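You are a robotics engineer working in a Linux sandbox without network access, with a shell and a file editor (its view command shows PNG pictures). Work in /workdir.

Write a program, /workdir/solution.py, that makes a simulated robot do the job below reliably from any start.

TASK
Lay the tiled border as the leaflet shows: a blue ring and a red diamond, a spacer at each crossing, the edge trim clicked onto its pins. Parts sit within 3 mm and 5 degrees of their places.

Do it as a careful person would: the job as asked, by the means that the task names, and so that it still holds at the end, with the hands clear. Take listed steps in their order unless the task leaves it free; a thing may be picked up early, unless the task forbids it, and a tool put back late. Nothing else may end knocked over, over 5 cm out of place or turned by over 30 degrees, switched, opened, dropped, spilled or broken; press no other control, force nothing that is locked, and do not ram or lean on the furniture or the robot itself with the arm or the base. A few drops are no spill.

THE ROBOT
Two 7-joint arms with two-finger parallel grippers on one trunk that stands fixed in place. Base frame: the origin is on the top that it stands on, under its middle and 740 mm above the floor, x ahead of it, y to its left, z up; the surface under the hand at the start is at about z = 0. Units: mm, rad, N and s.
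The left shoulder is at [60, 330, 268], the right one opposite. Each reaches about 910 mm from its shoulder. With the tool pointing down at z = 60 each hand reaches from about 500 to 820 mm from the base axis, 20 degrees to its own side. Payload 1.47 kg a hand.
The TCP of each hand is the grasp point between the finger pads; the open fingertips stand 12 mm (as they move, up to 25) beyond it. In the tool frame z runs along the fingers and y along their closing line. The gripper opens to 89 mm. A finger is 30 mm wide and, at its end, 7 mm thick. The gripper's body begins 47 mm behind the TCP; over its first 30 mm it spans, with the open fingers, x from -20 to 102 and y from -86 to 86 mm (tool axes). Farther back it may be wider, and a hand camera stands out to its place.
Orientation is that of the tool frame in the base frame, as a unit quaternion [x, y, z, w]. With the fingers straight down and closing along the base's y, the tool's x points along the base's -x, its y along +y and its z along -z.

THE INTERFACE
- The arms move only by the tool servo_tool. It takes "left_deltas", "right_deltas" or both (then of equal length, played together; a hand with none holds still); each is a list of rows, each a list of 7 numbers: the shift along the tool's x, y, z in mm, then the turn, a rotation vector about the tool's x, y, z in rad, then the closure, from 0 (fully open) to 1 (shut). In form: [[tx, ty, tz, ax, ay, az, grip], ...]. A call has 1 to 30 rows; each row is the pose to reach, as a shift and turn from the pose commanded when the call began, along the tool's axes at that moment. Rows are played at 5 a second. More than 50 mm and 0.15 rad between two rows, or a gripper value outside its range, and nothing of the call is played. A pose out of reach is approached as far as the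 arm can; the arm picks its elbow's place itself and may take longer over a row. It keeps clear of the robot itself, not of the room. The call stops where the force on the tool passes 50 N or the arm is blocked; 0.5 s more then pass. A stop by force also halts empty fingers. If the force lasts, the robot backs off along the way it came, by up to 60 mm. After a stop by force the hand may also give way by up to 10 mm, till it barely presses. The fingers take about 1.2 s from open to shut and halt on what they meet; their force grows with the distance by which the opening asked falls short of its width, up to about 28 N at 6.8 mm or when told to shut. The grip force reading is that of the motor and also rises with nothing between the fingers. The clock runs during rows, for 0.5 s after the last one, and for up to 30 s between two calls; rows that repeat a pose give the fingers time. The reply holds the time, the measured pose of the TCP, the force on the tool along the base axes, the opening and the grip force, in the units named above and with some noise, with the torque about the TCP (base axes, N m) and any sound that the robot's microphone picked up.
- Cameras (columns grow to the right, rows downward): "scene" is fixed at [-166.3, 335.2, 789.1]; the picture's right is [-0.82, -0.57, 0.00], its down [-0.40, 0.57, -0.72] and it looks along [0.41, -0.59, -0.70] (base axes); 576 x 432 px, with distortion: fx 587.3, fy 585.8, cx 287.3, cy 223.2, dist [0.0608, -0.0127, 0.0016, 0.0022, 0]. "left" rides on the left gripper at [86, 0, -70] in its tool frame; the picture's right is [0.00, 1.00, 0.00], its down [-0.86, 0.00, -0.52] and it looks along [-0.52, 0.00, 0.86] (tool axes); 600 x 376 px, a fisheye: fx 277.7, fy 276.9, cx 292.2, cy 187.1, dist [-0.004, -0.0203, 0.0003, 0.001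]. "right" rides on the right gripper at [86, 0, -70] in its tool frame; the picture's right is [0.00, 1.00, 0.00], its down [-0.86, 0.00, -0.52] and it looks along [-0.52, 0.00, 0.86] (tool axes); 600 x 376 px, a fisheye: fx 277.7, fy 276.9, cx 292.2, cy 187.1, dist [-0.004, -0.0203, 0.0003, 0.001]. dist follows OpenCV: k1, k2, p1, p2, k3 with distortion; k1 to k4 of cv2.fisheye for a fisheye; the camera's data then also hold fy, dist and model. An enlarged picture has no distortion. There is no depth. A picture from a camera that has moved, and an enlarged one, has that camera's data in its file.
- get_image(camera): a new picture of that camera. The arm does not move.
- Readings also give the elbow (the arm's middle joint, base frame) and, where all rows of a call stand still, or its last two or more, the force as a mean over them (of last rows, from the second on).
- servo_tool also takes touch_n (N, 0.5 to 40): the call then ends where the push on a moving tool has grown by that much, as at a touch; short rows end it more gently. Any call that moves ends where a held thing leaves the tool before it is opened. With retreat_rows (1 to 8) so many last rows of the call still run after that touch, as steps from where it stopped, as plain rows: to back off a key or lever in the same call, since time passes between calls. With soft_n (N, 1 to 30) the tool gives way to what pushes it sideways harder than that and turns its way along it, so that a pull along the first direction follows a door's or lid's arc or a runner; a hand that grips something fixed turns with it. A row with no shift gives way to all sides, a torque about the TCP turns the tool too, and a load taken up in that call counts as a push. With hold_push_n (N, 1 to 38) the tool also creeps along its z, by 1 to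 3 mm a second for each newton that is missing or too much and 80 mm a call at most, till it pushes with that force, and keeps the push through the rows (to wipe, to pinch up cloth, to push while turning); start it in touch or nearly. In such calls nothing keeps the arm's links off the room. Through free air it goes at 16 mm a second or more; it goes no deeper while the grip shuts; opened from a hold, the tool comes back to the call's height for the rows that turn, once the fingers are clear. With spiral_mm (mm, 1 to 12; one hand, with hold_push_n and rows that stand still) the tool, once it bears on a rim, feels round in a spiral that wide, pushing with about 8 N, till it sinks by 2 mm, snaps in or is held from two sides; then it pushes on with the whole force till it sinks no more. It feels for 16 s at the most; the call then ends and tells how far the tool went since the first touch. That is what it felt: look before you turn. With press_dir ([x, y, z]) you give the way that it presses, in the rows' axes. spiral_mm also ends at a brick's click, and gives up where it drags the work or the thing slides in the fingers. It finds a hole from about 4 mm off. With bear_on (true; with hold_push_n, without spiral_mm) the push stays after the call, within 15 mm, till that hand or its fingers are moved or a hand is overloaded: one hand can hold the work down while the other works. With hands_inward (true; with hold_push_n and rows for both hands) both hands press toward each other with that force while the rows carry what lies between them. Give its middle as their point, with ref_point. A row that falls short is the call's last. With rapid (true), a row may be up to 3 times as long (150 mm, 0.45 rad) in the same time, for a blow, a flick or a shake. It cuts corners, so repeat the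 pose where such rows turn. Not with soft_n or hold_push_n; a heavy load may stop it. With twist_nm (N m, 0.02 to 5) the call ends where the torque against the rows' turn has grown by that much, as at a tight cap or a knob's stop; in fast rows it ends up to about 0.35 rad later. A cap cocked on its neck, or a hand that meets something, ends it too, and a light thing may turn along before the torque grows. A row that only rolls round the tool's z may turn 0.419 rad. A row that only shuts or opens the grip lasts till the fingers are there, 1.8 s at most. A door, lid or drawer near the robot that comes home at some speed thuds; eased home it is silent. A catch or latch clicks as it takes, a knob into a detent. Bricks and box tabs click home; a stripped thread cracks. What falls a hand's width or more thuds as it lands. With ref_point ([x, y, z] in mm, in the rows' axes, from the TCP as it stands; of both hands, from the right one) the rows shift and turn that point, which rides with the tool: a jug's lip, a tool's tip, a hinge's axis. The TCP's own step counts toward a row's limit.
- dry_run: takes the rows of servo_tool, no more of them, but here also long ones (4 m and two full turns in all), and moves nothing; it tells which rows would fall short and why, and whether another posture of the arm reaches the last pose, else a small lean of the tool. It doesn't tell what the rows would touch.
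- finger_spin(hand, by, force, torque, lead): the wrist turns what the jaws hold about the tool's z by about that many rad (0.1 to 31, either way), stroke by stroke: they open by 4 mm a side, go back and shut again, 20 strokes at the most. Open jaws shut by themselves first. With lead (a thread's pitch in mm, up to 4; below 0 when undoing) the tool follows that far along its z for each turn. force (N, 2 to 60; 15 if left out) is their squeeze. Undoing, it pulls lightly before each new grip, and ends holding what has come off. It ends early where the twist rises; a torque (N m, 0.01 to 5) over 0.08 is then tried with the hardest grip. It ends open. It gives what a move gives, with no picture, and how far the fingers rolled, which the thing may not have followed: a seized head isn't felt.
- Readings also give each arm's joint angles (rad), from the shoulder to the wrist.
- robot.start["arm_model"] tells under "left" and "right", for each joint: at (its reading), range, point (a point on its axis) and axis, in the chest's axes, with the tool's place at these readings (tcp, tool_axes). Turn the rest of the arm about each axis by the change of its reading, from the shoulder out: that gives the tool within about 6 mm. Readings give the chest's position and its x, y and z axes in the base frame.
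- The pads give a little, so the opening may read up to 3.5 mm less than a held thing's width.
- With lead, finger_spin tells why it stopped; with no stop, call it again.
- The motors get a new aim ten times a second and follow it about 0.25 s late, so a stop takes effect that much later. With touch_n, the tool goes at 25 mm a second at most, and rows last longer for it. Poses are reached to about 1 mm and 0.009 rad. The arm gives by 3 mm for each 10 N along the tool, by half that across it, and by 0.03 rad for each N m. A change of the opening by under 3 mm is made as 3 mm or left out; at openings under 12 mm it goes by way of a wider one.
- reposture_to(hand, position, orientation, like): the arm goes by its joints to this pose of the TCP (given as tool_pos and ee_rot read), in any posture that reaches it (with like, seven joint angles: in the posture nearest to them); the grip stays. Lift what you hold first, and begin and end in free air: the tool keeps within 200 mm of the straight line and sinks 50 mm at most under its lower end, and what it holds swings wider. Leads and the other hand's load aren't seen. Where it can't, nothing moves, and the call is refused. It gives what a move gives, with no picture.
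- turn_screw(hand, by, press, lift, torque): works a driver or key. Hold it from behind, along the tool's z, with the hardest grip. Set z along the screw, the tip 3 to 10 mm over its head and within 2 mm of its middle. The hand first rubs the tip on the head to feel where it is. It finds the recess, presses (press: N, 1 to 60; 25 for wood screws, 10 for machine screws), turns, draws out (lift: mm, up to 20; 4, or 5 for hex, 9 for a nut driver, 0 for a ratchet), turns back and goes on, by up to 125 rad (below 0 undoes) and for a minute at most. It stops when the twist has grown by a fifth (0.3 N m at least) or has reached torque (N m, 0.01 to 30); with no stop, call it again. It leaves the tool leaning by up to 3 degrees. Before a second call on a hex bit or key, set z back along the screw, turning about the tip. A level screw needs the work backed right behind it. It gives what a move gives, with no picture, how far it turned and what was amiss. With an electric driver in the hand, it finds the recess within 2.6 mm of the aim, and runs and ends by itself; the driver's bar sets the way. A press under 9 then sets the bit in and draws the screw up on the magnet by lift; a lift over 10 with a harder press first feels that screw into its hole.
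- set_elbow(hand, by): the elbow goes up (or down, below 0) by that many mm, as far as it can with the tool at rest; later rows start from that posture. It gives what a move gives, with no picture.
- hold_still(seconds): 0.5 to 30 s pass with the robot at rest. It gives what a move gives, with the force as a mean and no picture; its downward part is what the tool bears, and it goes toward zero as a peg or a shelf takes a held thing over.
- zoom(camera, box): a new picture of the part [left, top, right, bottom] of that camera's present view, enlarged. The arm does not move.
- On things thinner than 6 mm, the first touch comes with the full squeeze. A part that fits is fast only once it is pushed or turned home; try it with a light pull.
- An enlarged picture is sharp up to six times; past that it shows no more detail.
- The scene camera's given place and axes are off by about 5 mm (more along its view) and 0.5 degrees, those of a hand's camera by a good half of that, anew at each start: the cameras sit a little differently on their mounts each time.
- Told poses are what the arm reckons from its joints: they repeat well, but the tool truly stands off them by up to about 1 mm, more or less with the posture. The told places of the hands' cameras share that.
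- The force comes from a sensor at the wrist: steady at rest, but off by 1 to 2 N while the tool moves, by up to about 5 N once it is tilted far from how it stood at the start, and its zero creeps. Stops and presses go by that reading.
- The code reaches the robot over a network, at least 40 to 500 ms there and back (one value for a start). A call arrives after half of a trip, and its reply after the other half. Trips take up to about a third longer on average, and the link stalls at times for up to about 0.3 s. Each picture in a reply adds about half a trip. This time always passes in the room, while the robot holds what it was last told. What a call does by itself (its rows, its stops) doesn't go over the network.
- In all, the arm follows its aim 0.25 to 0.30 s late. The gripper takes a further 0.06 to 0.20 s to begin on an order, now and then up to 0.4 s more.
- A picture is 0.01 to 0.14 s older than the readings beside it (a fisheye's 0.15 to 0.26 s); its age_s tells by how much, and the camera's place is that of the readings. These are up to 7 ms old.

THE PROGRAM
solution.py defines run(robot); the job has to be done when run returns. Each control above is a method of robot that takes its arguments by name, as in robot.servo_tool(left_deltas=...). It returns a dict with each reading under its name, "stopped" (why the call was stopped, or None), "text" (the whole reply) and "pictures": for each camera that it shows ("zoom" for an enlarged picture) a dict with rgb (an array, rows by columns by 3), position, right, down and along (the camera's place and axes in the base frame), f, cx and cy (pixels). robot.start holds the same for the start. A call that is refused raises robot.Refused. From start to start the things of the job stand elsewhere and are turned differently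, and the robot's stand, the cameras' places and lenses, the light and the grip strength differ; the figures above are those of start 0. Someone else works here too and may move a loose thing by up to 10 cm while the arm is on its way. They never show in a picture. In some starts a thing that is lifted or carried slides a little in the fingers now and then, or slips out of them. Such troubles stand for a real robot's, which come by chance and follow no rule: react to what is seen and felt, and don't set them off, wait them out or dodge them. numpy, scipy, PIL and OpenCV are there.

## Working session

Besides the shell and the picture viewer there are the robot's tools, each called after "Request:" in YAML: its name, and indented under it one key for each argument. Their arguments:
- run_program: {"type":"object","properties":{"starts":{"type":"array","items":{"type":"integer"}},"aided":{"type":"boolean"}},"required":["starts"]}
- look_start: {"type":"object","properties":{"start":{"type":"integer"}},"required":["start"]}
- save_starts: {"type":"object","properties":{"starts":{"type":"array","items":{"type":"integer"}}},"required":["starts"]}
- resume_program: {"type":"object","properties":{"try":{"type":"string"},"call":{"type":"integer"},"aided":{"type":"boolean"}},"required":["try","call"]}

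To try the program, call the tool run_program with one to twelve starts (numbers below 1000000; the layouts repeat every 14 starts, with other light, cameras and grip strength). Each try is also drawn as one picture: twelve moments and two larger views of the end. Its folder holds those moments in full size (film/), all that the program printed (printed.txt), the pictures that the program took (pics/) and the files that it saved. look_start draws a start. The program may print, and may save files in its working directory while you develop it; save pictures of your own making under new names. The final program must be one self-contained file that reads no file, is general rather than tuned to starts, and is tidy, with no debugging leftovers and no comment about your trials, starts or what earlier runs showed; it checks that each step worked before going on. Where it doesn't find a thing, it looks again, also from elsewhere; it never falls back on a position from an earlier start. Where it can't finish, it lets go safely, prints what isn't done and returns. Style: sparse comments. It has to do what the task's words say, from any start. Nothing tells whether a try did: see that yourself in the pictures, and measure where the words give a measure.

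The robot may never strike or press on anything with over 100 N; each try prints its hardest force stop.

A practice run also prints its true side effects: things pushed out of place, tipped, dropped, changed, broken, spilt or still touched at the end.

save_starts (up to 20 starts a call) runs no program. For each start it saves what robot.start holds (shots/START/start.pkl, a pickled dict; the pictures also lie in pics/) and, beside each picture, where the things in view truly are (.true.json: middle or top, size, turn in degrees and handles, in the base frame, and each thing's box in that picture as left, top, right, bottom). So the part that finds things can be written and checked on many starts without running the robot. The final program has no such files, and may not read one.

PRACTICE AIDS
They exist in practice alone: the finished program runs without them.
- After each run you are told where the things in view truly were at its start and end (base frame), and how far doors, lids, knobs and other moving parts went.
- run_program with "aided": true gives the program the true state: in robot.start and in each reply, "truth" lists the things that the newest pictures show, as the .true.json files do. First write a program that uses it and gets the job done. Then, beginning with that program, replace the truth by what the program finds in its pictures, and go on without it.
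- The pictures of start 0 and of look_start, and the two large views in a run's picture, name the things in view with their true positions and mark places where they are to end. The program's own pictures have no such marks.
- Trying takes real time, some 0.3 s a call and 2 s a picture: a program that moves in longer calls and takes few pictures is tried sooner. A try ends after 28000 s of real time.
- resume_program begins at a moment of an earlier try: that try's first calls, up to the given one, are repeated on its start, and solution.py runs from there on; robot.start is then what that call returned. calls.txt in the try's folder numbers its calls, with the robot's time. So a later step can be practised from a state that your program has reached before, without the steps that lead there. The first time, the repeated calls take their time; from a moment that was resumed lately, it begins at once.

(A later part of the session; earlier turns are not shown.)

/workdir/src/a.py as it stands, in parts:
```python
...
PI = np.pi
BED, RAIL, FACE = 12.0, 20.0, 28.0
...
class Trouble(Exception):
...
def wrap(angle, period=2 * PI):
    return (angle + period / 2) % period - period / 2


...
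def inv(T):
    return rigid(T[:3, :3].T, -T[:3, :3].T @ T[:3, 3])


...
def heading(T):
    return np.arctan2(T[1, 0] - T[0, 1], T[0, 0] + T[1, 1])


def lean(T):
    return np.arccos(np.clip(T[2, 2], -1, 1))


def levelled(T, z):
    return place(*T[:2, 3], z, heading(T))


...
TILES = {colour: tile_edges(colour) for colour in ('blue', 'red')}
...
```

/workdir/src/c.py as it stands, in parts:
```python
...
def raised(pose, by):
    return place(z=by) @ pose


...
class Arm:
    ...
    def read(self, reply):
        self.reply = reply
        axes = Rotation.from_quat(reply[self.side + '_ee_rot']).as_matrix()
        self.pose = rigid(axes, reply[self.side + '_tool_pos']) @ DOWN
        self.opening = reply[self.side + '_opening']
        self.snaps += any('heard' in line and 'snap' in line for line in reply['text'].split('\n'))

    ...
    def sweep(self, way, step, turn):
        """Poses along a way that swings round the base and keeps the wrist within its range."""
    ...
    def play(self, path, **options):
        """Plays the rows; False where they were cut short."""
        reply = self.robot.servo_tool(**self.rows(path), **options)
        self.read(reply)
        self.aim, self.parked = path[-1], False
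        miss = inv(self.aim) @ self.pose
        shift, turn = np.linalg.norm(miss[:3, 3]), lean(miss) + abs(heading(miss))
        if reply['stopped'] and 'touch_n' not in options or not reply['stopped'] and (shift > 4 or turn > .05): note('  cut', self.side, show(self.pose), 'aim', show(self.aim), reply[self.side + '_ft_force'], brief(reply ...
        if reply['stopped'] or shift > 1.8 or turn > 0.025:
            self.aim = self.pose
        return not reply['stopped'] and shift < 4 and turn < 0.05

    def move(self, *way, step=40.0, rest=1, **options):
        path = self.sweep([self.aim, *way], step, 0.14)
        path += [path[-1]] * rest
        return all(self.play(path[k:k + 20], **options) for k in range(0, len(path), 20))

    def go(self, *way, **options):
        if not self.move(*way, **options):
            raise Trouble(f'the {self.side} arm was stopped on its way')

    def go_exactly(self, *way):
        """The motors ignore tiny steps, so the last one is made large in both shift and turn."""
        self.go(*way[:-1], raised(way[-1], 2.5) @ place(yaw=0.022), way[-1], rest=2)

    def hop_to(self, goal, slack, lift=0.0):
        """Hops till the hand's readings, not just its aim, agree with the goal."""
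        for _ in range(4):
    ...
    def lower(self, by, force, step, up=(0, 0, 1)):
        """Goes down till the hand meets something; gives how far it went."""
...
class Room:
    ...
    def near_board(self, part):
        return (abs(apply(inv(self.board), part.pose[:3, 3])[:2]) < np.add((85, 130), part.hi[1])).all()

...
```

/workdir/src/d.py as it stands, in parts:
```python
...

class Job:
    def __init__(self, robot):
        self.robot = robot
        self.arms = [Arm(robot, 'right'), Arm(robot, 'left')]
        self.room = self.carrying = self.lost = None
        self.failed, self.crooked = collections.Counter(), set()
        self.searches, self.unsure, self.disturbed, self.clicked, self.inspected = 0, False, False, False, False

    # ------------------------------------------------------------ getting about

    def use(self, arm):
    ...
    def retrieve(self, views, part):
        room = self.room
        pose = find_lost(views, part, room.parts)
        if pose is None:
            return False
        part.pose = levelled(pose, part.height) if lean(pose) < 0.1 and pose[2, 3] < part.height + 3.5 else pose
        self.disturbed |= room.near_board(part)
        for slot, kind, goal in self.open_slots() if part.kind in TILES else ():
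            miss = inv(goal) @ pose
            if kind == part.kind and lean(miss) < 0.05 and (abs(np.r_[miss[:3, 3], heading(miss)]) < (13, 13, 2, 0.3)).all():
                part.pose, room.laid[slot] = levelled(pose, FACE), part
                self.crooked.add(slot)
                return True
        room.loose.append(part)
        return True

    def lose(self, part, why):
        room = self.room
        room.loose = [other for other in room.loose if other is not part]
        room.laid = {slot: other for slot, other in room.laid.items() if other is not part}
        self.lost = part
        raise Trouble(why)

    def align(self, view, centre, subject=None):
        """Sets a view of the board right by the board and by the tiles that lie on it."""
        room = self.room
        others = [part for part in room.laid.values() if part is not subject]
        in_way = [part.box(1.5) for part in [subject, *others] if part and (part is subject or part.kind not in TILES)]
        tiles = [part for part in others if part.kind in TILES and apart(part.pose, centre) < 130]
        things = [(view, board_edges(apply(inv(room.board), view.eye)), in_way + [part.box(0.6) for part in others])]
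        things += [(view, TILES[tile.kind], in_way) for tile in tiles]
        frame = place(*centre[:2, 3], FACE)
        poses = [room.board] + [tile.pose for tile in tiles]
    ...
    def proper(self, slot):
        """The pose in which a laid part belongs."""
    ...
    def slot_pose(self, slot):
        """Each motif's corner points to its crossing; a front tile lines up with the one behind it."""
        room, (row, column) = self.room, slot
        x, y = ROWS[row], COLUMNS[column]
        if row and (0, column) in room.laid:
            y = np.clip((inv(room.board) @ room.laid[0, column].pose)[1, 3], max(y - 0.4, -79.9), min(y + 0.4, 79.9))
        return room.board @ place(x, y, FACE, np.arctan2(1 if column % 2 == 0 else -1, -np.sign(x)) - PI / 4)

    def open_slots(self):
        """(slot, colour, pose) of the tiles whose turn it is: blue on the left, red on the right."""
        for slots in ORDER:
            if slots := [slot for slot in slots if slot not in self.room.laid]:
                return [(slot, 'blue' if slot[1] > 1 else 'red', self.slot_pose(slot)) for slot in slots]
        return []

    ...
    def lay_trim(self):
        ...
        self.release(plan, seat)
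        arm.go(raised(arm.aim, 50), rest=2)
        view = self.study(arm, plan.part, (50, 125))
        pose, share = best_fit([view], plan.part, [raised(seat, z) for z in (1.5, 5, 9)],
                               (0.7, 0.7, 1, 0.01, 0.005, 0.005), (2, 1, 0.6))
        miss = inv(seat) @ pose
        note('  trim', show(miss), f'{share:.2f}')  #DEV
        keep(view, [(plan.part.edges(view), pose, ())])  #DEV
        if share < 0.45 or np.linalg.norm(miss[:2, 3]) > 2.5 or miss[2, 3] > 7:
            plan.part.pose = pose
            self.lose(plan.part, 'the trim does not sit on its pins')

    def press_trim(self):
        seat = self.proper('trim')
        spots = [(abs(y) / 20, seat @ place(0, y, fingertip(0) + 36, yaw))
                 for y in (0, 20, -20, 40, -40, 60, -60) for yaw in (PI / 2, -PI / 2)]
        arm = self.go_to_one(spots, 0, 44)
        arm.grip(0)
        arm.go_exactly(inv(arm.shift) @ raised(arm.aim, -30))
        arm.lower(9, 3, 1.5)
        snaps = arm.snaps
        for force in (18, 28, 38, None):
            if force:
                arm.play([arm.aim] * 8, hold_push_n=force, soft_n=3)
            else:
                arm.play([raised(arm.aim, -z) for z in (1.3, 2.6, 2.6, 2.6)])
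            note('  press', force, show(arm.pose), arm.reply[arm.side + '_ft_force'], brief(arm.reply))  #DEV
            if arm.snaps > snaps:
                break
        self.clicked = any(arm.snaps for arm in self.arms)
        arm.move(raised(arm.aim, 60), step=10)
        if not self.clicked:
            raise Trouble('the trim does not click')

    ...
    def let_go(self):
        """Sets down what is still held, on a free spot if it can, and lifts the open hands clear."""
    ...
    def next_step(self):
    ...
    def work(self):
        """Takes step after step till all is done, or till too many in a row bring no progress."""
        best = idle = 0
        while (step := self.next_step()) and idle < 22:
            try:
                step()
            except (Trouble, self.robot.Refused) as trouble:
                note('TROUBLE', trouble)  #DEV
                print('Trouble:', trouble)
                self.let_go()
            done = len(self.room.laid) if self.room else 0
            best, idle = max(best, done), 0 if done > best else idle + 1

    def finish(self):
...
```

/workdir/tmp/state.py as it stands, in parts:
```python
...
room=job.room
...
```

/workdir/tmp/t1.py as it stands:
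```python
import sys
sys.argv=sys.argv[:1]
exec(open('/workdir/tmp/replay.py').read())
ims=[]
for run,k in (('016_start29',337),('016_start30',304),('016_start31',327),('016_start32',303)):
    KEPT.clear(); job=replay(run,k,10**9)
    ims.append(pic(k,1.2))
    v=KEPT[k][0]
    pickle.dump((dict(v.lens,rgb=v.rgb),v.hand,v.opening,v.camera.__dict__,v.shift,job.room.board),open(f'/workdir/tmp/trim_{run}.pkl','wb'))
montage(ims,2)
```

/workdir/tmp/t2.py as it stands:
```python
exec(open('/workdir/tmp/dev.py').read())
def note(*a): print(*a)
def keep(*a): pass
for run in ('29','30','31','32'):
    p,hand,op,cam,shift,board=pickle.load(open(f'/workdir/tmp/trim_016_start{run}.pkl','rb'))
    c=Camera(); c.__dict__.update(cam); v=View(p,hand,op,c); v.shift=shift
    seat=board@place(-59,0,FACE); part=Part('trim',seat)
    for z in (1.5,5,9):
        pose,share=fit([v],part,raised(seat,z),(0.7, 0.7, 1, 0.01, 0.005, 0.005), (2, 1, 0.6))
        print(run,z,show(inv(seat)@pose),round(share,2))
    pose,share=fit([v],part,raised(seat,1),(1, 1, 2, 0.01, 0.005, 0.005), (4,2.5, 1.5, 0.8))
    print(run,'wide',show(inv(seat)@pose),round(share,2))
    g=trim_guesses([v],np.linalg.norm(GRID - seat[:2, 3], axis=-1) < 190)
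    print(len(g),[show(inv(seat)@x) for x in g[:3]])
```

```bash
cd /workdir && rm tmp/trim_*; sed -i 's/for run,k in/for rn,k in/; s/replay(run,k/replay(rn,k/; s/trim_{run}/trim_{rn}/' tmp/t1.py && python3 tmp/t1.py >/dev/null && python3 tmp/t2.py
```

```text
29 1.5 [-0.82 0.18 1.05 yaw 0.24 lean 0.02] 0.94
29 5 [0.06 0.57 5.65 yaw 0.03 lean 0.02] 0.54
29 9 [-0.05 1.13 9.08 yaw 0.08 lean 0.29] 0.47
29 wide [-0.82 -0.22 0.37 yaw 0.24 lean 0.23] 0.93
12 ['[-1.23 -0.05 0.00 yaw 179.56 lean 0.00]', '[-2.02 26.96 24.00 yaw -7.82 lean 0.00]', '[6.99 28.89 -3.00 yaw 0.91 lean 0.00]']
30 1.5 [-0.23 -0.72 0.34 yaw 0.04 lean 0.34] 0.89
30 5 [0.06 0.19 6.06 yaw 0.05 lean 0.04] 0.6
30 9 [0.03 0.34 7.57 yaw 0.04 lean 0.30] 0.55
30 wide [-0.23 -0.82 0.10 yaw 0.04 lean 0.43] 0.89
7 ['[-0.22 -1.25 -0.00 yaw 0.02 lean 0.00]', '[-8.22 2.75 9.00 yaw 176.03 lean 0.00]', '[32.77 23.76 -3.00 yaw 162.86 lean 0.00]']
31 1.5 [-0.50 0.73 1.32 yaw -0.08 lean 0.19] 1.0
31 5 [-0.49 -0.11 2.67 yaw -0.09 lean 0.54] 1.0
31 9 [0.08 -0.00 9.13 yaw -0.13 lean 0.07] 0.65
31 wide [-0.51 0.73 1.31 yaw -0.08 lean 0.19] 1.0
1 ['[-0.45 3.20 -3.00 yaw -179.98 lean 0.00]']
32 1.5 [-0.58 -0.20 0.36 yaw -0.24 lean 0.29] 0.94
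32 5 [-0.34 0.47 4.05 yaw -0.06 lean 0.88] 0.6
32 9 [-0.18 0.70 8.28 yaw -0.25 lean 0.41] 0.49
32 wide [-0.58 -0.32 0.15 yaw -0.24 lean 0.36] 0.93
10 ['[-1.16 3.54 3.00 yaw 179.99 lean 0.00]', '[-1.16 -0.46 0.00 yaw 179.99 lean 0.00]', '[-8.16 5.54 9.00 yaw 175.23 lean 0.00]']
```

```bash
cd /workdir && python3 - <<'E'
c=open('src/c.py').read()
c=c.replace('''        return not reply['stopped'] and shift < 4 and turn < 0.05
''','''        return not reply['stopped'] and shift < 12 and turn < 0.08
''')
c=c.replace('''        path += [path[-1]] * rest
        return all(self.play(path[k:k + 20], **options) for k in range(0, len(path), 20))

    def go(self, *way, **options):
        if not self.move(*way, **options):
            raise Trouble(f'the {self.side} arm was stopped on its way')
''','''        path += [path[-1]] * rest
        return all(self.play(self.sweep([self.aim, path[k]], step + 1, 0.145) + path[k + 1:k + 20], **options)
                   for k in range(0, len(path), 20))

    def go(self, *way, **options):
        for _ in range(3):
            if not self.move(*way, **options):
                break
            if np.allclose(self.aim, way[-1], atol=1e-3):
                return
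            way = way[-1:]
        raise Trouble(f'the {self.side} arm was stopped on its way')
''')
open('src/c.py','w').write(c)
d=open('src/d.py').read()
d=d.replace('''        self.disturbed |= room.near_board(part)
        for slot, kind, goal in self.open_slots() if part.kind in TILES else ():
            miss = inv(goal) @ pose
            if kind == part.kind and lean(miss) < 0.05 and (abs(np.r_[miss[:3, 3], heading(miss)]) < (13, 13, 2, 0.3)).all():
                part.pose, room.laid[slot] = levelled(pose, FACE), part
                self.crooked.add(slot)
                return True
        room.loose.append(part)
        return True
''','''        self.disturbed |= room.near_board(part)
        if (slot := self.slot_of(part)) is None:
            room.loose.append(part)
        elif part.kind in TILES:
            part.pose, room.laid[slot] = levelled(pose, FACE), part
            self.crooked.add(slot)
        else:
            room.laid[slot] = part
            part.pose = self.proper(slot)
        return True

    def slot_of(self, part):
        """The free slot that a part lies in, or into which a tile can be slid."""
        if part.kind in TILES:
            slots = [slot for slot in itertools.product((0, 1), range(4)) if colour(slot) == part.kind]
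            period, slack = 2 * PI, (13, 13, 2, 0.3, 0.05)
        elif part.kind == 'spacer':
            slots, period, slack = range(3), PI / 2, (2.5, 2.5, 2.5, 0.1, 0.1)
        else:
            slots, period, slack = ['trim'], PI, (2.5, 2.5, 4, 0.03, 0.06)
        for slot in slots:
            miss = inv(self.proper(slot)) @ part.pose
            if slot not in self.room.laid and (abs(np.r_[miss[:3, 3], wrap(heading(miss), period), lean(miss)]) < slack).all():
                return slot
        return None
''')
d=d.replace("[(slot, 'blue' if slot[1] > 1 else 'red', self.slot_pose(slot)) for slot in slots]","[(slot, colour(slot), self.slot_pose(slot)) for slot in slots]")
d=d.replace('''"""(slot, colour, pose) of the tiles whose turn it is: blue on the left, red on the right."""''','''"""(slot, colour, pose) of the tiles whose turn it is."""''')
d=d.replace('''

class Job:''','''

def colour(slot):
    return 'blue' if slot[1] > 1 else 'red'


class Job:''')
d=d.replace('''        if share < 0.45 or np.linalg.norm(miss[:2, 3]) > 2.5 or miss[2, 3] > 7:
            plan.part.pose = pose
            self.lose''','''        if share < 0.45 or share > 0.8 and (np.linalg.norm(miss[:2, 3]) > 2.5 or miss[2, 3] > 7):
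            self.lose''')
d=d.replace('''        arm.go_exactly(inv(arm.shift) @ raised(arm.aim, -30))
        arm.lower(9, 3, 1.5)
        snaps = arm.snaps
''','''        arm.go_exactly(inv(arm.shift) @ raised(arm.aim, -22))
        above = arm.aim
        went = arm.lower(18, 3, 2)
        note('  touch', round(14 - went, 1))  #DEV
        if not 9 < went < 17:
            self.lose(self.room.laid['trim'], 'the trim does not lie on its pins')
        snaps = arm.snaps
''')
d=d.replace('''        arm.move(raised(arm.aim, 60), step=10)
''','''        arm.move(raised(arm.aim, 30), step=10)
        arm.go(raised(above, 55))
''')
d=d.replace('''        best = idle = 0
        while (step := self.next_step()) and idle < 22:
            try:
                step()
            except (Trouble, self.robot.Refused) as trouble:
                note('TROUBLE', trouble)  #DEV
                print('Trouble:', trouble)
                self.let_go()
            done = len(self.room.laid) if self.room else 0
            best, idle = max(best, done), 0 if done > best else idle + 1
''','''        troubles = (Trouble, self.robot.Refused, ValueError, cv2.error)
        best = idle = 0
        while (step := self.next_step()) and idle < 24:
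            try:
                step()
            except troubles as trouble:
                note('TROUBLE', trouble, '' if isinstance(trouble, Trouble) else traceback.format_exc())  #DEV
                print('Setback:', trouble)
                with contextlib.suppress(*troubles):
                    self.let_go()
            done = len(self.room.laid) if self.room else 0
            best, idle = max(best, done), 0 if done > best else idle + 1 + 2 * (step in (self.explore, self.search))
''')
open('src/d.py','w').write(d)
b=open('src/b.py').read()
open('src/b.py','w').write(b)
E
grep -n "colour" src/d.py; ./build.sh
```

```text
13:def colour(slot):
158:            slots = [slot for slot in itertools.product((0, 1), range(4)) if colour(slot) == part.kind]
420:        """(slot, colour, pose) of the tiles whose turn it is."""
423:                return [(slot, colour(slot), self.slot_pose(slot)) for slot in slots]
1672 solution.py
```

Request:
run_program:
  starts: [33,34,35,36,37,38,39,40,41]

```text
start 33: the program ran to its end; ended at 626 s after 432 calls; force stops 0; side effects: none; picture: runs/017_start33/film.png
truly, at the start (base frame, mm): blue cement tile middle [379.0, -25.0, 8.0], turned -8.0 degrees; blue cement tile middle [227.0, -496.0, 8.0], turned -103.0 degrees; blue cement tile middle [289.0, 92.0, 8.0], turned 70.0 degrees; blue cement tile middle [176.0, -417.0, 8.0], turned 164.0 degrees; red cement tile middle [380.0, -421.0, 8.0], turned 88.0 degrees; red cement tile middle [278.0, -26.0, 8.0], turned 164.0 degrees; red cement tile middle [282.0, -409.0, 8.0], turned -14.0 degrees; red cement tile middle [396.0, 49.0, 8.0], turned -91.0 degrees; green cross spacer middle [192.0, -96.0, 13.0], turned -101.0 degrees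; green cross spacer middle [137.0, -52.0, 13.0], turned -69.0 degrees; green cross spacer middle [109.0, 23.0, 13.0], turned -92.0 degrees; front edge trim middle [180.0, -258.0, 8.0], turned -95.0 degrees; leaflet middle [560.0, -195.0, 133.0], turned -93.0 degrees; red handwheel middle [360.0, 230.0, 11.0], turned -90.0 degrees; chrome cover dome middle [275.0, 190.0, 12.0], turned -90.0 degrees
truly, at the end (base frame, mm): blue cement tile middle [332.0, -150.0, 20.0], turned -180.0 degrees; blue cement tile middle [332.0, -203.0, 20.0], turned 90.0 degrees; blue cement tile middle [279.0, -150.0, 20.0], turned -90.0 degrees; blue cement tile middle [279.0, -203.0, 20.0], turned 0.0 degrees; red cement tile middle [279.0, -310.0, 20.0], turned 1.0 degrees; red cement tile middle [332.0, -310.0, 20.0], turned 90.0 degrees; red cement tile middle [279.0, -257.0, 20.0], turned -91.0 degrees; red cement tile middle [332.0, -257.0, 20.0], turned 180.0 degrees; green cross spacer middle [306.0, -177.0, 32.0], turned -90.0 degrees; green cross spacer middle [306.0, -231.0, 32.0], turned -90.0 degrees; green cross spacer middle [306.0, -283.0, 32.0], turned -90.0 degrees; front edge trim middle [246.0, -230.0, 20.0], turned -90.0 degrees; red handwheel middle [360.0, 230.0, 11.0], turned -90.0 degrees; chrome cover dome middle [275.0, 190.0, 12.0], turned -90.0 degrees; leaflet middle [564.0, 475.0, 133.0], turned -90.0 degrees
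Setback: the right arm was stopped on its way
Setback: the right arm was stopped on its way
Setback: the right arm was stopped on its way
Setback: something lay on the spot
Setback: the trim does not click
The border is laid.

start 34: the program ran to its end; ended at 736 s after 410 calls; force stops 0; side effects: none; picture: runs/017_start34/film.png
truly, at the start (base frame, mm): blue cement tile middle [384.0, -143.0, 8.0], turned -5.0 degrees; blue cement tile middle [404.0, -630.0, 8.0], turned -63.0 degrees; blue cement tile middle [307.0, -14.0, 8.0], turned 78.0 degrees; blue cement tile middle [100.0, -458.0, 8.0], turned -143.0 degrees; red cement tile middle [411.0, -524.0, 8.0], turned 91.0 degrees; red cement tile middle [285.0, -100.0, 8.0], turned -149.0 degrees; red cement tile middle [303.0, -532.0, 8.0], turned -37.0 degrees; red cement tile middle [424.0, -20.0, 8.0], turned -61.0 degrees; green cross spacer middle [219.0, -145.0, 13.0], turned -77.0 degrees; green cross spacer middle [184.0, -79.0, 13.0], turned -66.0 degrees; green cross spacer middle [153.0, -123.0, 13.0], turned -74.0 degrees; front edge trim middle [160.0, -284.0, 8.0], turned -98.0 degrees; red handwheel middle [360.0, 130.0, 11.0], turned -90.0 degrees; chrome cover dome middle [275.0, 90.0, 12.0], turned -90.0 degrees; leaflet middle [552.0, -287.0, 133.0], turned -89.0 degrees; blue index button middle [270.0, 175.0, 7.0], turned -90.0 degrees
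truly, at the end (base frame, mm): blue cement tile middle [332.0, -304.0, 20.0], turned 90.0 degrees; blue cement tile middle [279.0, -250.0, 20.0], turned -89.0 degrees; blue cement tile middle [332.0, -250.0, 20.0], turned -180.0 degrees; blue cement tile middle [279.0, -304.0, 20.0], turned 0.0 degrees; red cement tile middle [279.0, -410.0, 20.0], turned 0.0 degrees; red cement tile middle [332.0, -410.0, 20.0], turned 90.0 degrees; red cement tile middle [332.0, -357.0, 20.0], turned 180.0 degrees; red cement tile middle [279.0, -357.0, 20.0], turned -90.0 degrees; green cross spacer middle [306.0, -278.0, 32.0], turned -90.0 degrees; green cross spacer middle [306.0, -330.0, 32.0], turned -90.0 degrees; green cross spacer middle [306.0, -384.0, 32.0], turned -90.0 degrees; front edge trim middle [246.0, -330.0, 20.0], turned -90.0 degrees; blue index button middle [270.0, 175.0, 7.0], turned -90.0 degrees; red handwheel middle [360.0, 130.0, 11.0], turned -90.0 degrees; chrome cover dome middle [275.0, 90.0, 12.0], turned -90.0 degrees; brown union nut middle [175.0, 330.0, 12.0], turned -90.0 degrees
Setback: the trim does not sit on its pins
Setback: a trim part has left its place
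Setback: a trim part has left its place
Setback: a trim part has left its place
The border is laid.

start 35: the program ran to its end; ended at 722 s after 424 calls; force stops 0; side effects: none; picture: runs/017_start35/film.png
truly, at the start (base frame, mm): blue cement tile middle [450.0, -77.0, 8.0], turned 10.0 degrees; blue cement tile middle [362.0, -569.0, 8.0], turned -61.0 degrees; blue cement tile middle [333.0, 17.0, 8.0], turned 120.0 degrees; blue cement tile middle [170.0, -449.0, 8.0], turned -176.0 degrees; red cement tile middle [449.0, -503.0, 8.0], turned 87.0 degrees; red cement tile middle [333.0, -100.0, 8.0], turned 170.0 degrees; red cement tile middle [264.0, -465.0, 8.0], turned -26.0 degrees; red cement tile middle [462.0, 26.0, 8.0], turned -101.0 degrees; green cross spacer middle [270.0, -102.0, 13.0], turned -68.0 degrees; green cross spacer middle [192.0, -56.0, 13.0], turned -75.0 degrees; green cross spacer middle [228.0, 22.0, 13.0], turned -79.0 degrees; front edge trim middle [209.0, -248.0, 8.0], turned -85.0 degrees; leaflet middle [602.0, -254.0, 133.0], turned -92.0 degrees; chrome cover dome middle [325.0, 140.0, 12.0], turned -90.0 degrees; red handwheel middle [410.0, 180.0, 11.0], turned -90.0 degrees; brass bonnet middle [240.0, 155.0, 29.0], turned -90.0 degrees
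truly, at the end (base frame, mm): blue cement tile middle [329.0, -200.0, 20.0], turned -90.0 degrees; blue cement tile middle [382.0, -253.0, 20.0], turned 90.0 degrees; blue cement tile middle [382.0, -200.0, 20.0], turned -180.0 degrees; blue cement tile middle [330.0, -253.0, 20.0], turned 0.0 degrees; red cement tile middle [330.0, -306.0, 20.0], turned -90.0 degrees; red cement tile middle [382.0, -306.0, 20.0], turned -180.0 degrees; red cement tile middle [382.0, -359.0, 20.0], turned 90.0 degrees; red cement tile middle [330.0, -360.0, 20.0], turned 0.0 degrees; green cross spacer middle [356.0, -226.0, 32.0], turned -90.0 degrees; green cross spacer middle [356.0, -333.0, 32.0], turned -90.0 degrees; green cross spacer middle [356.0, -280.0, 32.0], turned -90.0 degrees; front edge trim middle [296.0, -280.0, 20.0], turned 90.0 degrees; chrome cover dome middle [325.0, 140.0, 12.0], turned -90.0 degrees; brass bonnet middle [240.0, 155.0, 29.0], turned -90.0 degrees; red handwheel middle [410.0, 180.0, 11.0], turned -90.0 degrees; brass jumper middle [225.0, 235.0, 15.0], turned -90.0 degrees
Setback: the trim does not lie on its pins
The border is laid.

start 36: the program ran to its end; ended at 516 s after 316 calls; force stops 0; side effects: none; picture: runs/017_start36/film.png
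truly, at the start (base frame, mm): blue cement tile middle [429.0, -91.0, 8.0], turned -1.0 degrees; blue cement tile middle [458.0, -573.0, 8.0], turned -101.0 degrees; blue cement tile middle [336.0, 17.0, 8.0], turned 87.0 degrees; blue cement tile middle [275.0, -525.0, 8.0], turned 173.0 degrees; red cement tile middle [457.0, -473.0, 8.0], turned 90.0 degrees; red cement tile middle [337.0, -54.0, 8.0], turned -174.0 degrees; red cement tile middle [386.0, -516.0, 8.0], turned 5.0 degrees; red cement tile middle [496.0, -13.0, 8.0], turned -51.0 degrees; green cross spacer middle [236.0, -147.0, 13.0], turned -72.0 degrees; green cross spacer middle [334.0, -112.0, 13.0], turned -52.0 degrees; green cross spacer middle [235.0, -102.0, 13.0], turned -66.0 degrees; front edge trim middle [216.0, -349.0, 8.0], turned -73.0 degrees; chrome cover dome middle [325.0, 140.0, 12.0], turned -90.0 degrees; leaflet middle [606.0, -275.0, 133.0], turned -90.0 degrees; red handwheel middle [410.0, 180.0, 11.0], turned -90.0 degrees; brass bonnet middle [240.0, 155.0, 29.0], turned -90.0 degrees
truly, at the end (base frame, mm): blue cement tile middle [382.0, -254.0, 20.0], turned 90.0 degrees; blue cement tile middle [329.0, -254.0, 20.0], turned 0.0 degrees; blue cement tile middle [382.0, -200.0, 20.0], turned -180.0 degrees; blue cement tile middle [329.0, -201.0, 20.0], turned -90.0 degrees; red cement tile middle [329.0, -307.0, 20.0], turned -90.0 degrees; red cement tile middle [382.0, -360.0, 20.0], turned 90.0 degrees; red cement tile middle [382.0, -307.0, 20.0], turned 180.0 degrees; red cement tile middle [328.0, -360.0, 20.0], turned 0.0 degrees; green cross spacer middle [356.0, -281.0, 32.0], turned -90.0 degrees; green cross spacer middle [356.0, -228.0, 32.0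], turned 0.0 degrees; green cross spacer middle [356.0, -334.0, 32.0], turned -90.0 degrees; front edge trim middle [296.0, -280.0, 20.0], turned -90.0 degrees; blue index button middle [320.0, 225.0, 7.0], turned -90.0 degrees; chrome cover dome middle [325.0, 140.0, 12.0], turned -90.0 degrees; brass bonnet middle [240.0, 155.0, 29.0], turned -90.0 degrees; red handwheel middle [410.0, 180.0, 11.0], turned -90.0 degrees
The border is laid.

start 37: the program ran to its end; ended at 749 s after 547 calls; force stops 0; side effects: none; picture: runs/017_start37/film.png
truly, at the start (base frame, mm): blue cement tile middle [408.0, -39.0, 8.0], turned -5.0 degrees; blue cement tile middle [363.0, -514.0, 8.0], turned -117.0 degrees; blue cement tile middle [279.0, 34.0, 8.0], turned 80.0 degrees; blue cement tile middle [189.0, -448.0, 8.0], turned -146.0 degrees; red cement tile middle [396.0, -393.0, 8.0], turned 108.0 degrees; red cement tile middle [297.0, -51.0, 8.0], turned 179.0 degrees; red cement tile middle [275.0, -453.0, 8.0], turned 7.0 degrees; red cement tile middle [373.0, 101.0, 8.0], turned -86.0 degrees; green cross spacer middle [175.0, -38.0, 13.0], turned -73.0 degrees; green cross spacer middle [243.0, -36.0, 13.0], turned -95.0 degrees; green cross spacer middle [153.0, 54.0, 13.0], turned -42.0 degrees; front edge trim middle [155.0, -281.0, 8.0], turned -89.0 degrees; leaflet middle [555.0, -197.0, 133.0], turned -91.0 degrees; chrome cover dome middle [275.0, 190.0, 12.0], turned -90.0 degrees; red handwheel middle [360.0, 230.0, 11.0], turned -90.0 degrees; brass bonnet middle [190.0, 205.0, 29.0], turned -90.0 degrees
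truly, at the end (base frame, mm): blue cement tile middle [332.0, -150.0, 20.0], turned -180.0 degrees; blue cement tile middle [332.0, -203.0, 20.0], turned 90.0 degrees; blue cement tile middle [278.0, -150.0, 20.0], turned -90.0 degrees; blue cement tile middle [210.0, -471.0, 8.0], turned -146.0 degrees; red cement tile middle [278.0, -309.0, 20.0], turned 0.0 degrees; red cement tile middle [278.0, -257.0, 20.0], turned -90.0 degrees; red cement tile middle [332.0, -310.0, 20.0], turned 90.0 degrees; red cement tile middle [332.0, -256.0, 20.0], turned -180.0 degrees; green cross spacer middle [175.0, -38.0, 13.0], turned -73.0 degrees; green cross spacer middle [243.0, -36.0, 13.0], turned -95.0 degrees; green cross spacer middle [153.0, 54.0, 13.0], turned -42.0 degrees; front edge trim middle [155.0, -281.0, 8.0], turned -89.0 degrees; red handwheel middle [360.0, 230.0, 11.0], turned -90.0 degrees; chrome cover dome middle [275.0, 190.0, 12.0], turned -90.0 degrees; blue index button middle [270.0, 275.0, 7.0], turned -90.0 degrees; brass bonnet middle [190.0, 205.0, 29.0], turned -90.0 degrees
Setback: a tile does not go down
Setback: the right arm was stopped on its way
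Setback: the right arm was stopped on its way
Setback: a part is out of reach
Setback: a part is out of reach
Setback: a part is out of reach
Setback: a part is out of reach
Not done: 1 tiles, 3 spacers, the trim, the last check

start 38: the program ran to its end; ended at 297 s after 172 calls; force stops 0; side effects: none; picture: runs/017_start38/film.png
truly, at the start (base frame, mm): blue cement tile middle [375.0, -52.0, 8.0], turned 2.0 degrees; blue cement tile middle [201.0, -517.0, 8.0], turned -61.0 degrees; blue cement tile middle [293.0, 92.0, 8.0], turned 80.0 degrees; blue cement tile middle [186.0, -441.0, 8.0], turned 176.0 degrees; red cement tile middle [396.0, -471.0, 8.0], turned 92.0 degrees; red cement tile middle [307.0, -12.0, 8.0], turned -174.0 degrees; red cement tile middle [299.0, -456.0, 8.0], turned 7.0 degrees; red cement tile middle [413.0, 47.0, 8.0], turned -79.0 degrees; green cross spacer middle [105.0, -121.0, 13.0], turned -59.0 degrees; green cross spacer middle [136.0, -17.0, 13.0], turned -113.0 degrees; green cross spacer middle [223.0, 14.0, 13.0], turned -59.0 degrees; front edge trim middle [157.0, -267.0, 8.0], turned -89.0 degrees; leaflet middle [545.0, -223.0, 133.0], turned -92.0 degrees; chrome cover dome middle [275.0, 190.0, 12.0], turned -90.0 degrees; red handwheel middle [360.0, 230.0, 11.0], turned -90.0 degrees; brass bonnet middle [190.0, 205.0, 29.0], turned -90.0 degrees
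truly, at the end (base frame, mm): blue cement tile middle [332.0, -150.0, 20.0], turned -180.0 degrees; blue cement tile middle [332.0, -203.0, 20.0], turned 90.0 degrees; blue cement tile middle [279.0, -150.0, 20.0], turned -90.0 degrees; blue cement tile middle [186.0, -441.0, 8.0], turned 176.0 degrees; red cement tile middle [396.0, -471.0, 8.0], turned 92.0 degrees; red cement tile middle [332.0, -310.0, 20.0], turned 90.0 degrees; red cement tile middle [332.0, -256.0, 20.0], turned -180.0 degrees; red cement tile middle [278.0, -310.0, 20.0], turned 0.0 degrees; green cross spacer middle [105.0, -121.0, 13.0], turned -59.0 degrees; green cross spacer middle [136.0, -17.0, 13.0], turned -113.0 degrees; green cross spacer middle [223.0, 14.0, 13.0], turned -59.0 degrees; front edge trim middle [157.0, -267.0, 8.0], turned -89.0 degrees; leaflet middle [545.0, -223.0, 133.0], turned -92.0 degrees
Setback: the left arm was stopped on its way
Setback: the left arm was stopped on its way
Setback: the left arm was stopped on its way
Setback: the left arm was stopped on its way
Setback: the left arm was stopped on its way
Setback: the left arm was stopped on its way
Setback: the left arm was stopped on its way
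Setback: the left arm was stopped on its way
Setback: the left arm was stopped on its way
Setback: the left arm was stopped on its way
Setback: the left arm was stopped on its way
Setback: the left arm was stopped on its way
Setback: the left arm was stopped on its way
Setback: the left arm was stopped on its way
Setback: the left arm was stopped on its way
Setback: the left arm was stopped on its way
Setback: the left arm was stopped on its way
Setback: the left arm was stopped on its way
Setback: the left arm was stopped on its way
Setback: the left arm was stopped on its way
Setback: the left arm was stopped on its way
Setback: the left arm was stopped on its way
Setback: the left arm was stopped on its way
Setback: the left arm was stopped on its way
Not done: 2 tiles, 3 spacers, the trim, the last check

start 39: the program ran to its end; ended at 999 s after 571 calls; force stops 0; side effects: none; picture: runs/017_start39/film.png
truly, at the start (base frame, mm): blue cement tile middle [396.0, -33.0, 8.0], turned -20.0 degrees; blue cement tile middle [324.0, -539.0, 8.0], turned -101.0 degrees; blue cement tile middle [276.0, 85.0, 8.0], turned 90.0 degrees; blue cement tile middle [189.0, -425.0, 8.0], turned 158.0 degrees; red cement tile middle [399.0, -465.0, 8.0], turned 89.0 degrees; red cement tile middle [274.0, -11.0, 8.0], turned 161.0 degrees; red cement tile middle [269.0, -456.0, 8.0], turned -4.0 degrees; red cement tile middle [407.0, 65.0, 8.0], turned -99.0 degrees; green cross spacer middle [151.0, -71.0, 13.0], turned -106.0 degrees; green cross spacer middle [101.0, -38.0, 13.0], turned -49.0 degrees; green cross spacer middle [164.0, -1.0, 13.0], turned -72.0 degrees; front edge trim middle [170.0, -235.0, 8.0], turned -92.0 degrees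; leaflet middle [571.0, -302.0, 133.0], turned -90.0 degrees; red handwheel middle [360.0, 230.0, 11.0], turned -90.0 degrees; chrome cover dome middle [275.0, 190.0, 12.0], turned -90.0 degrees; brass bonnet middle [190.0, 205.0, 29.0], turned -90.0 degrees
truly, at the end (base frame, mm): blue cement tile middle [332.0, -150.0, 20.0], turned 180.0 degrees; blue cement tile middle [278.0, -150.0, 20.0], turned -90.0 degrees; blue cement tile middle [332.0, -203.0, 20.0], turned 90.0 degrees; blue cement tile middle [278.0, -203.0, 20.0], turned 0.0 degrees; red cement tile middle [278.0, -310.0, 20.0], turned 0.0 degrees; red cement tile middle [332.0, -310.0, 20.0], turned 90.0 degrees; red cement tile middle [278.0, -257.0, 20.0], turned -91.0 degrees; red cement tile middle [332.0, -257.0, 20.0], turned 180.0 degrees; green cross spacer middle [305.0, -284.0, 32.0], turned -89.0 degrees; green cross spacer middle [199.0, -3.0, 8.0], turned -2.0 degrees; green cross spacer middle [305.0, -230.0, 32.0], turned -90.0 degrees; front edge trim middle [170.0, -235.0, 8.0], turned -92.0 degrees; chrome cover dome middle [275.0, 190.0, 12.0], turned -90.0 degrees
Setback: the right arm was stopped on its way
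Setback: a tile does not go down
Setback: the right arm was stopped on its way
Setback: the right arm was stopped on its way
Setback: the right arm was stopped on its way
Setback: the right arm was stopped on its way
Setback: a part is not where it was
Setback: a part is out of reach
Setback: a part is not where it was
Setback: a part is out of reach
Setback: a part is not where it was
Setback: a part is out of reach
Setback: a part is not where it was
Setback: a part is out of reach
Not done: 1 spacers, the trim, the last check

start 40: the program ran to its end; ended at 545 s after 371 calls; force stops 0; side effects: none; picture: runs/017_start40/film.png
truly, at the start (base frame, mm): blue cement tile middle [390.0, -140.0, 8.0], turned 5.0 degrees; blue cement tile middle [191.0, -633.0, 8.0], turned -123.0 degrees; blue cement tile middle [272.0, -13.0, 8.0], turned 101.0 degrees; blue cement tile middle [173.0, -526.0, 8.0], turned 168.0 degrees; red cement tile middle [397.0, -497.0, 8.0], turned 102.0 degrees; red cement tile middle [317.0, -93.0, 8.0], turned -166.0 degrees; red cement tile middle [294.0, -522.0, 8.0], turned -10.0 degrees; red cement tile middle [410.0, -35.0, 8.0], turned -112.0 degrees; green cross spacer middle [88.0, -229.0, 13.0], turned -86.0 degrees; green cross spacer middle [211.0, -171.0, 13.0], turned -66.0 degrees; green cross spacer middle [255.0, -76.0, 13.0], turned -85.0 degrees; front edge trim middle [156.0, -315.0, 8.0], turned -82.0 degrees; red handwheel middle [360.0, 130.0, 11.0], turned -90.0 degrees; chrome cover dome middle [275.0, 90.0, 12.0], turned -90.0 degrees; leaflet middle [555.0, -344.0, 133.0], turned -85.0 degrees; blue index button middle [270.0, 175.0, 7.0], turned -90.0 degrees
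truly, at the end (base frame, mm): blue cement tile middle [279.0, -303.0, 20.0], turned 0.0 degrees; blue cement tile middle [278.0, -250.0, 20.0], turned -90.0 degrees; blue cement tile middle [332.0, -250.0, 20.0], turned -180.0 degrees; blue cement tile middle [332.0, -304.0, 20.0], turned 90.0 degrees; red cement tile middle [278.0, -357.0, 20.0], turned -91.0 degrees; red cement tile middle [278.0, -410.0, 20.0], turned 0.0 degrees; red cement tile middle [332.0, -357.0, 20.0], turned 180.0 degrees; red cement tile middle [332.0, -410.0, 20.0], turned 90.0 degrees; green cross spacer middle [305.0, -276.0, 32.0], turned -90.0 degrees; green cross spacer middle [306.0, -384.0, 32.0], turned -90.0 degrees; green cross spacer middle [306.0, -331.0, 32.0], turned -90.0 degrees; front edge trim middle [246.0, -330.0, 20.0], turned -90.0 degrees; blue index button middle [270.0, 175.0, 7.0], turned -90.0 degrees; red handwheel middle [360.0, 130.0, 11.0], turned -90.0 degrees; chrome cover dome middle [275.0, 90.0, 12.0], turned -90.0 degrees; brass jumper middle [175.0, 185.0, 15.0], turned -90.0 degrees
Setback: the right arm was stopped on its way
The border is laid.

start 41: the program ran to its end; ended at 546 s after 348 calls; force stops 0; side effects: none; picture: runs/017_start41/film.png
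truly, at the start (base frame, mm): blue cement tile middle [423.0, -94.0, 8.0], turned -1.0 degrees; blue cement tile middle [262.0, -581.0, 8.0], turned -88.0 degrees; blue cement tile middle [327.0, 23.0, 8.0], turned 82.0 degrees; blue cement tile middle [195.0, -476.0, 8.0], turned -170.0 degrees; red cement tile middle [436.0, -477.0, 8.0], turned 99.0 degrees; red cement tile middle [344.0, -82.0, 8.0], turned -162.0 degrees; red cement tile middle [346.0, -509.0, 8.0], turned 16.0 degrees; red cement tile middle [472.0, 17.0, 8.0], turned -107.0 degrees; green cross spacer middle [208.0, -119.0, 13.0], turned -70.0 degrees; green cross spacer middle [206.0, -40.0, 13.0], turned -75.0 degrees; green cross spacer middle [154.0, -11.0, 13.0], turned -41.0 degrees; front edge trim middle [179.0, -264.0, 8.0], turned -91.0 degrees; leaflet middle [600.0, -250.0, 133.0], turned -96.0 degrees; chrome cover dome middle [325.0, 140.0, 12.0], turned -90.0 degrees; red handwheel middle [410.0, 180.0, 11.0], turned -90.0 degrees; brass bonnet middle [240.0, 155.0, 29.0], turned -90.0 degrees
truly, at the end (base frame, mm): blue cement tile middle [382.0, -254.0, 20.0], turned 90.0 degrees; blue cement tile middle [328.0, -200.0, 20.0], turned -89.0 degrees; blue cement tile middle [382.0, -200.0, 20.0], turned -180.0 degrees; blue cement tile middle [328.0, -253.0, 20.0], turned 0.0 degrees; red cement tile middle [382.0, -307.0, 20.0], turned 180.0 degrees; red cement tile middle [329.0, -307.0, 20.0], turned -90.0 degrees; red cement tile middle [329.0, -360.0, 20.0], turned 0.0 degrees; red cement tile middle [382.0, -360.0, 20.0], turned 90.0 degrees; green cross spacer middle [356.0, -280.0, 32.0], turned -90.0 degrees; green cross spacer middle [355.0, -227.0, 32.0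], turned -90.0 degrees; green cross spacer middle [356.0, -334.0, 32.0], turned -90.0 degrees; front edge trim middle [296.0, -280.0, 20.0], turned -90.0 degrees; blue index button middle [320.0, 225.0, 7.0], turned -90.0 degrees; chrome cover dome middle [325.0, 140.0, 12.0], turned -90.0 degrees; brass bonnet middle [240.0, 155.0, 29.0], turned -90.0 degrees; red handwheel middle [410.0, 180.0, 11.0], turned -90.0 degrees
Setback: the grip missed
Setback: the trim does not lie on its pins
Setback: a part is out of reach
The border is laid.
```

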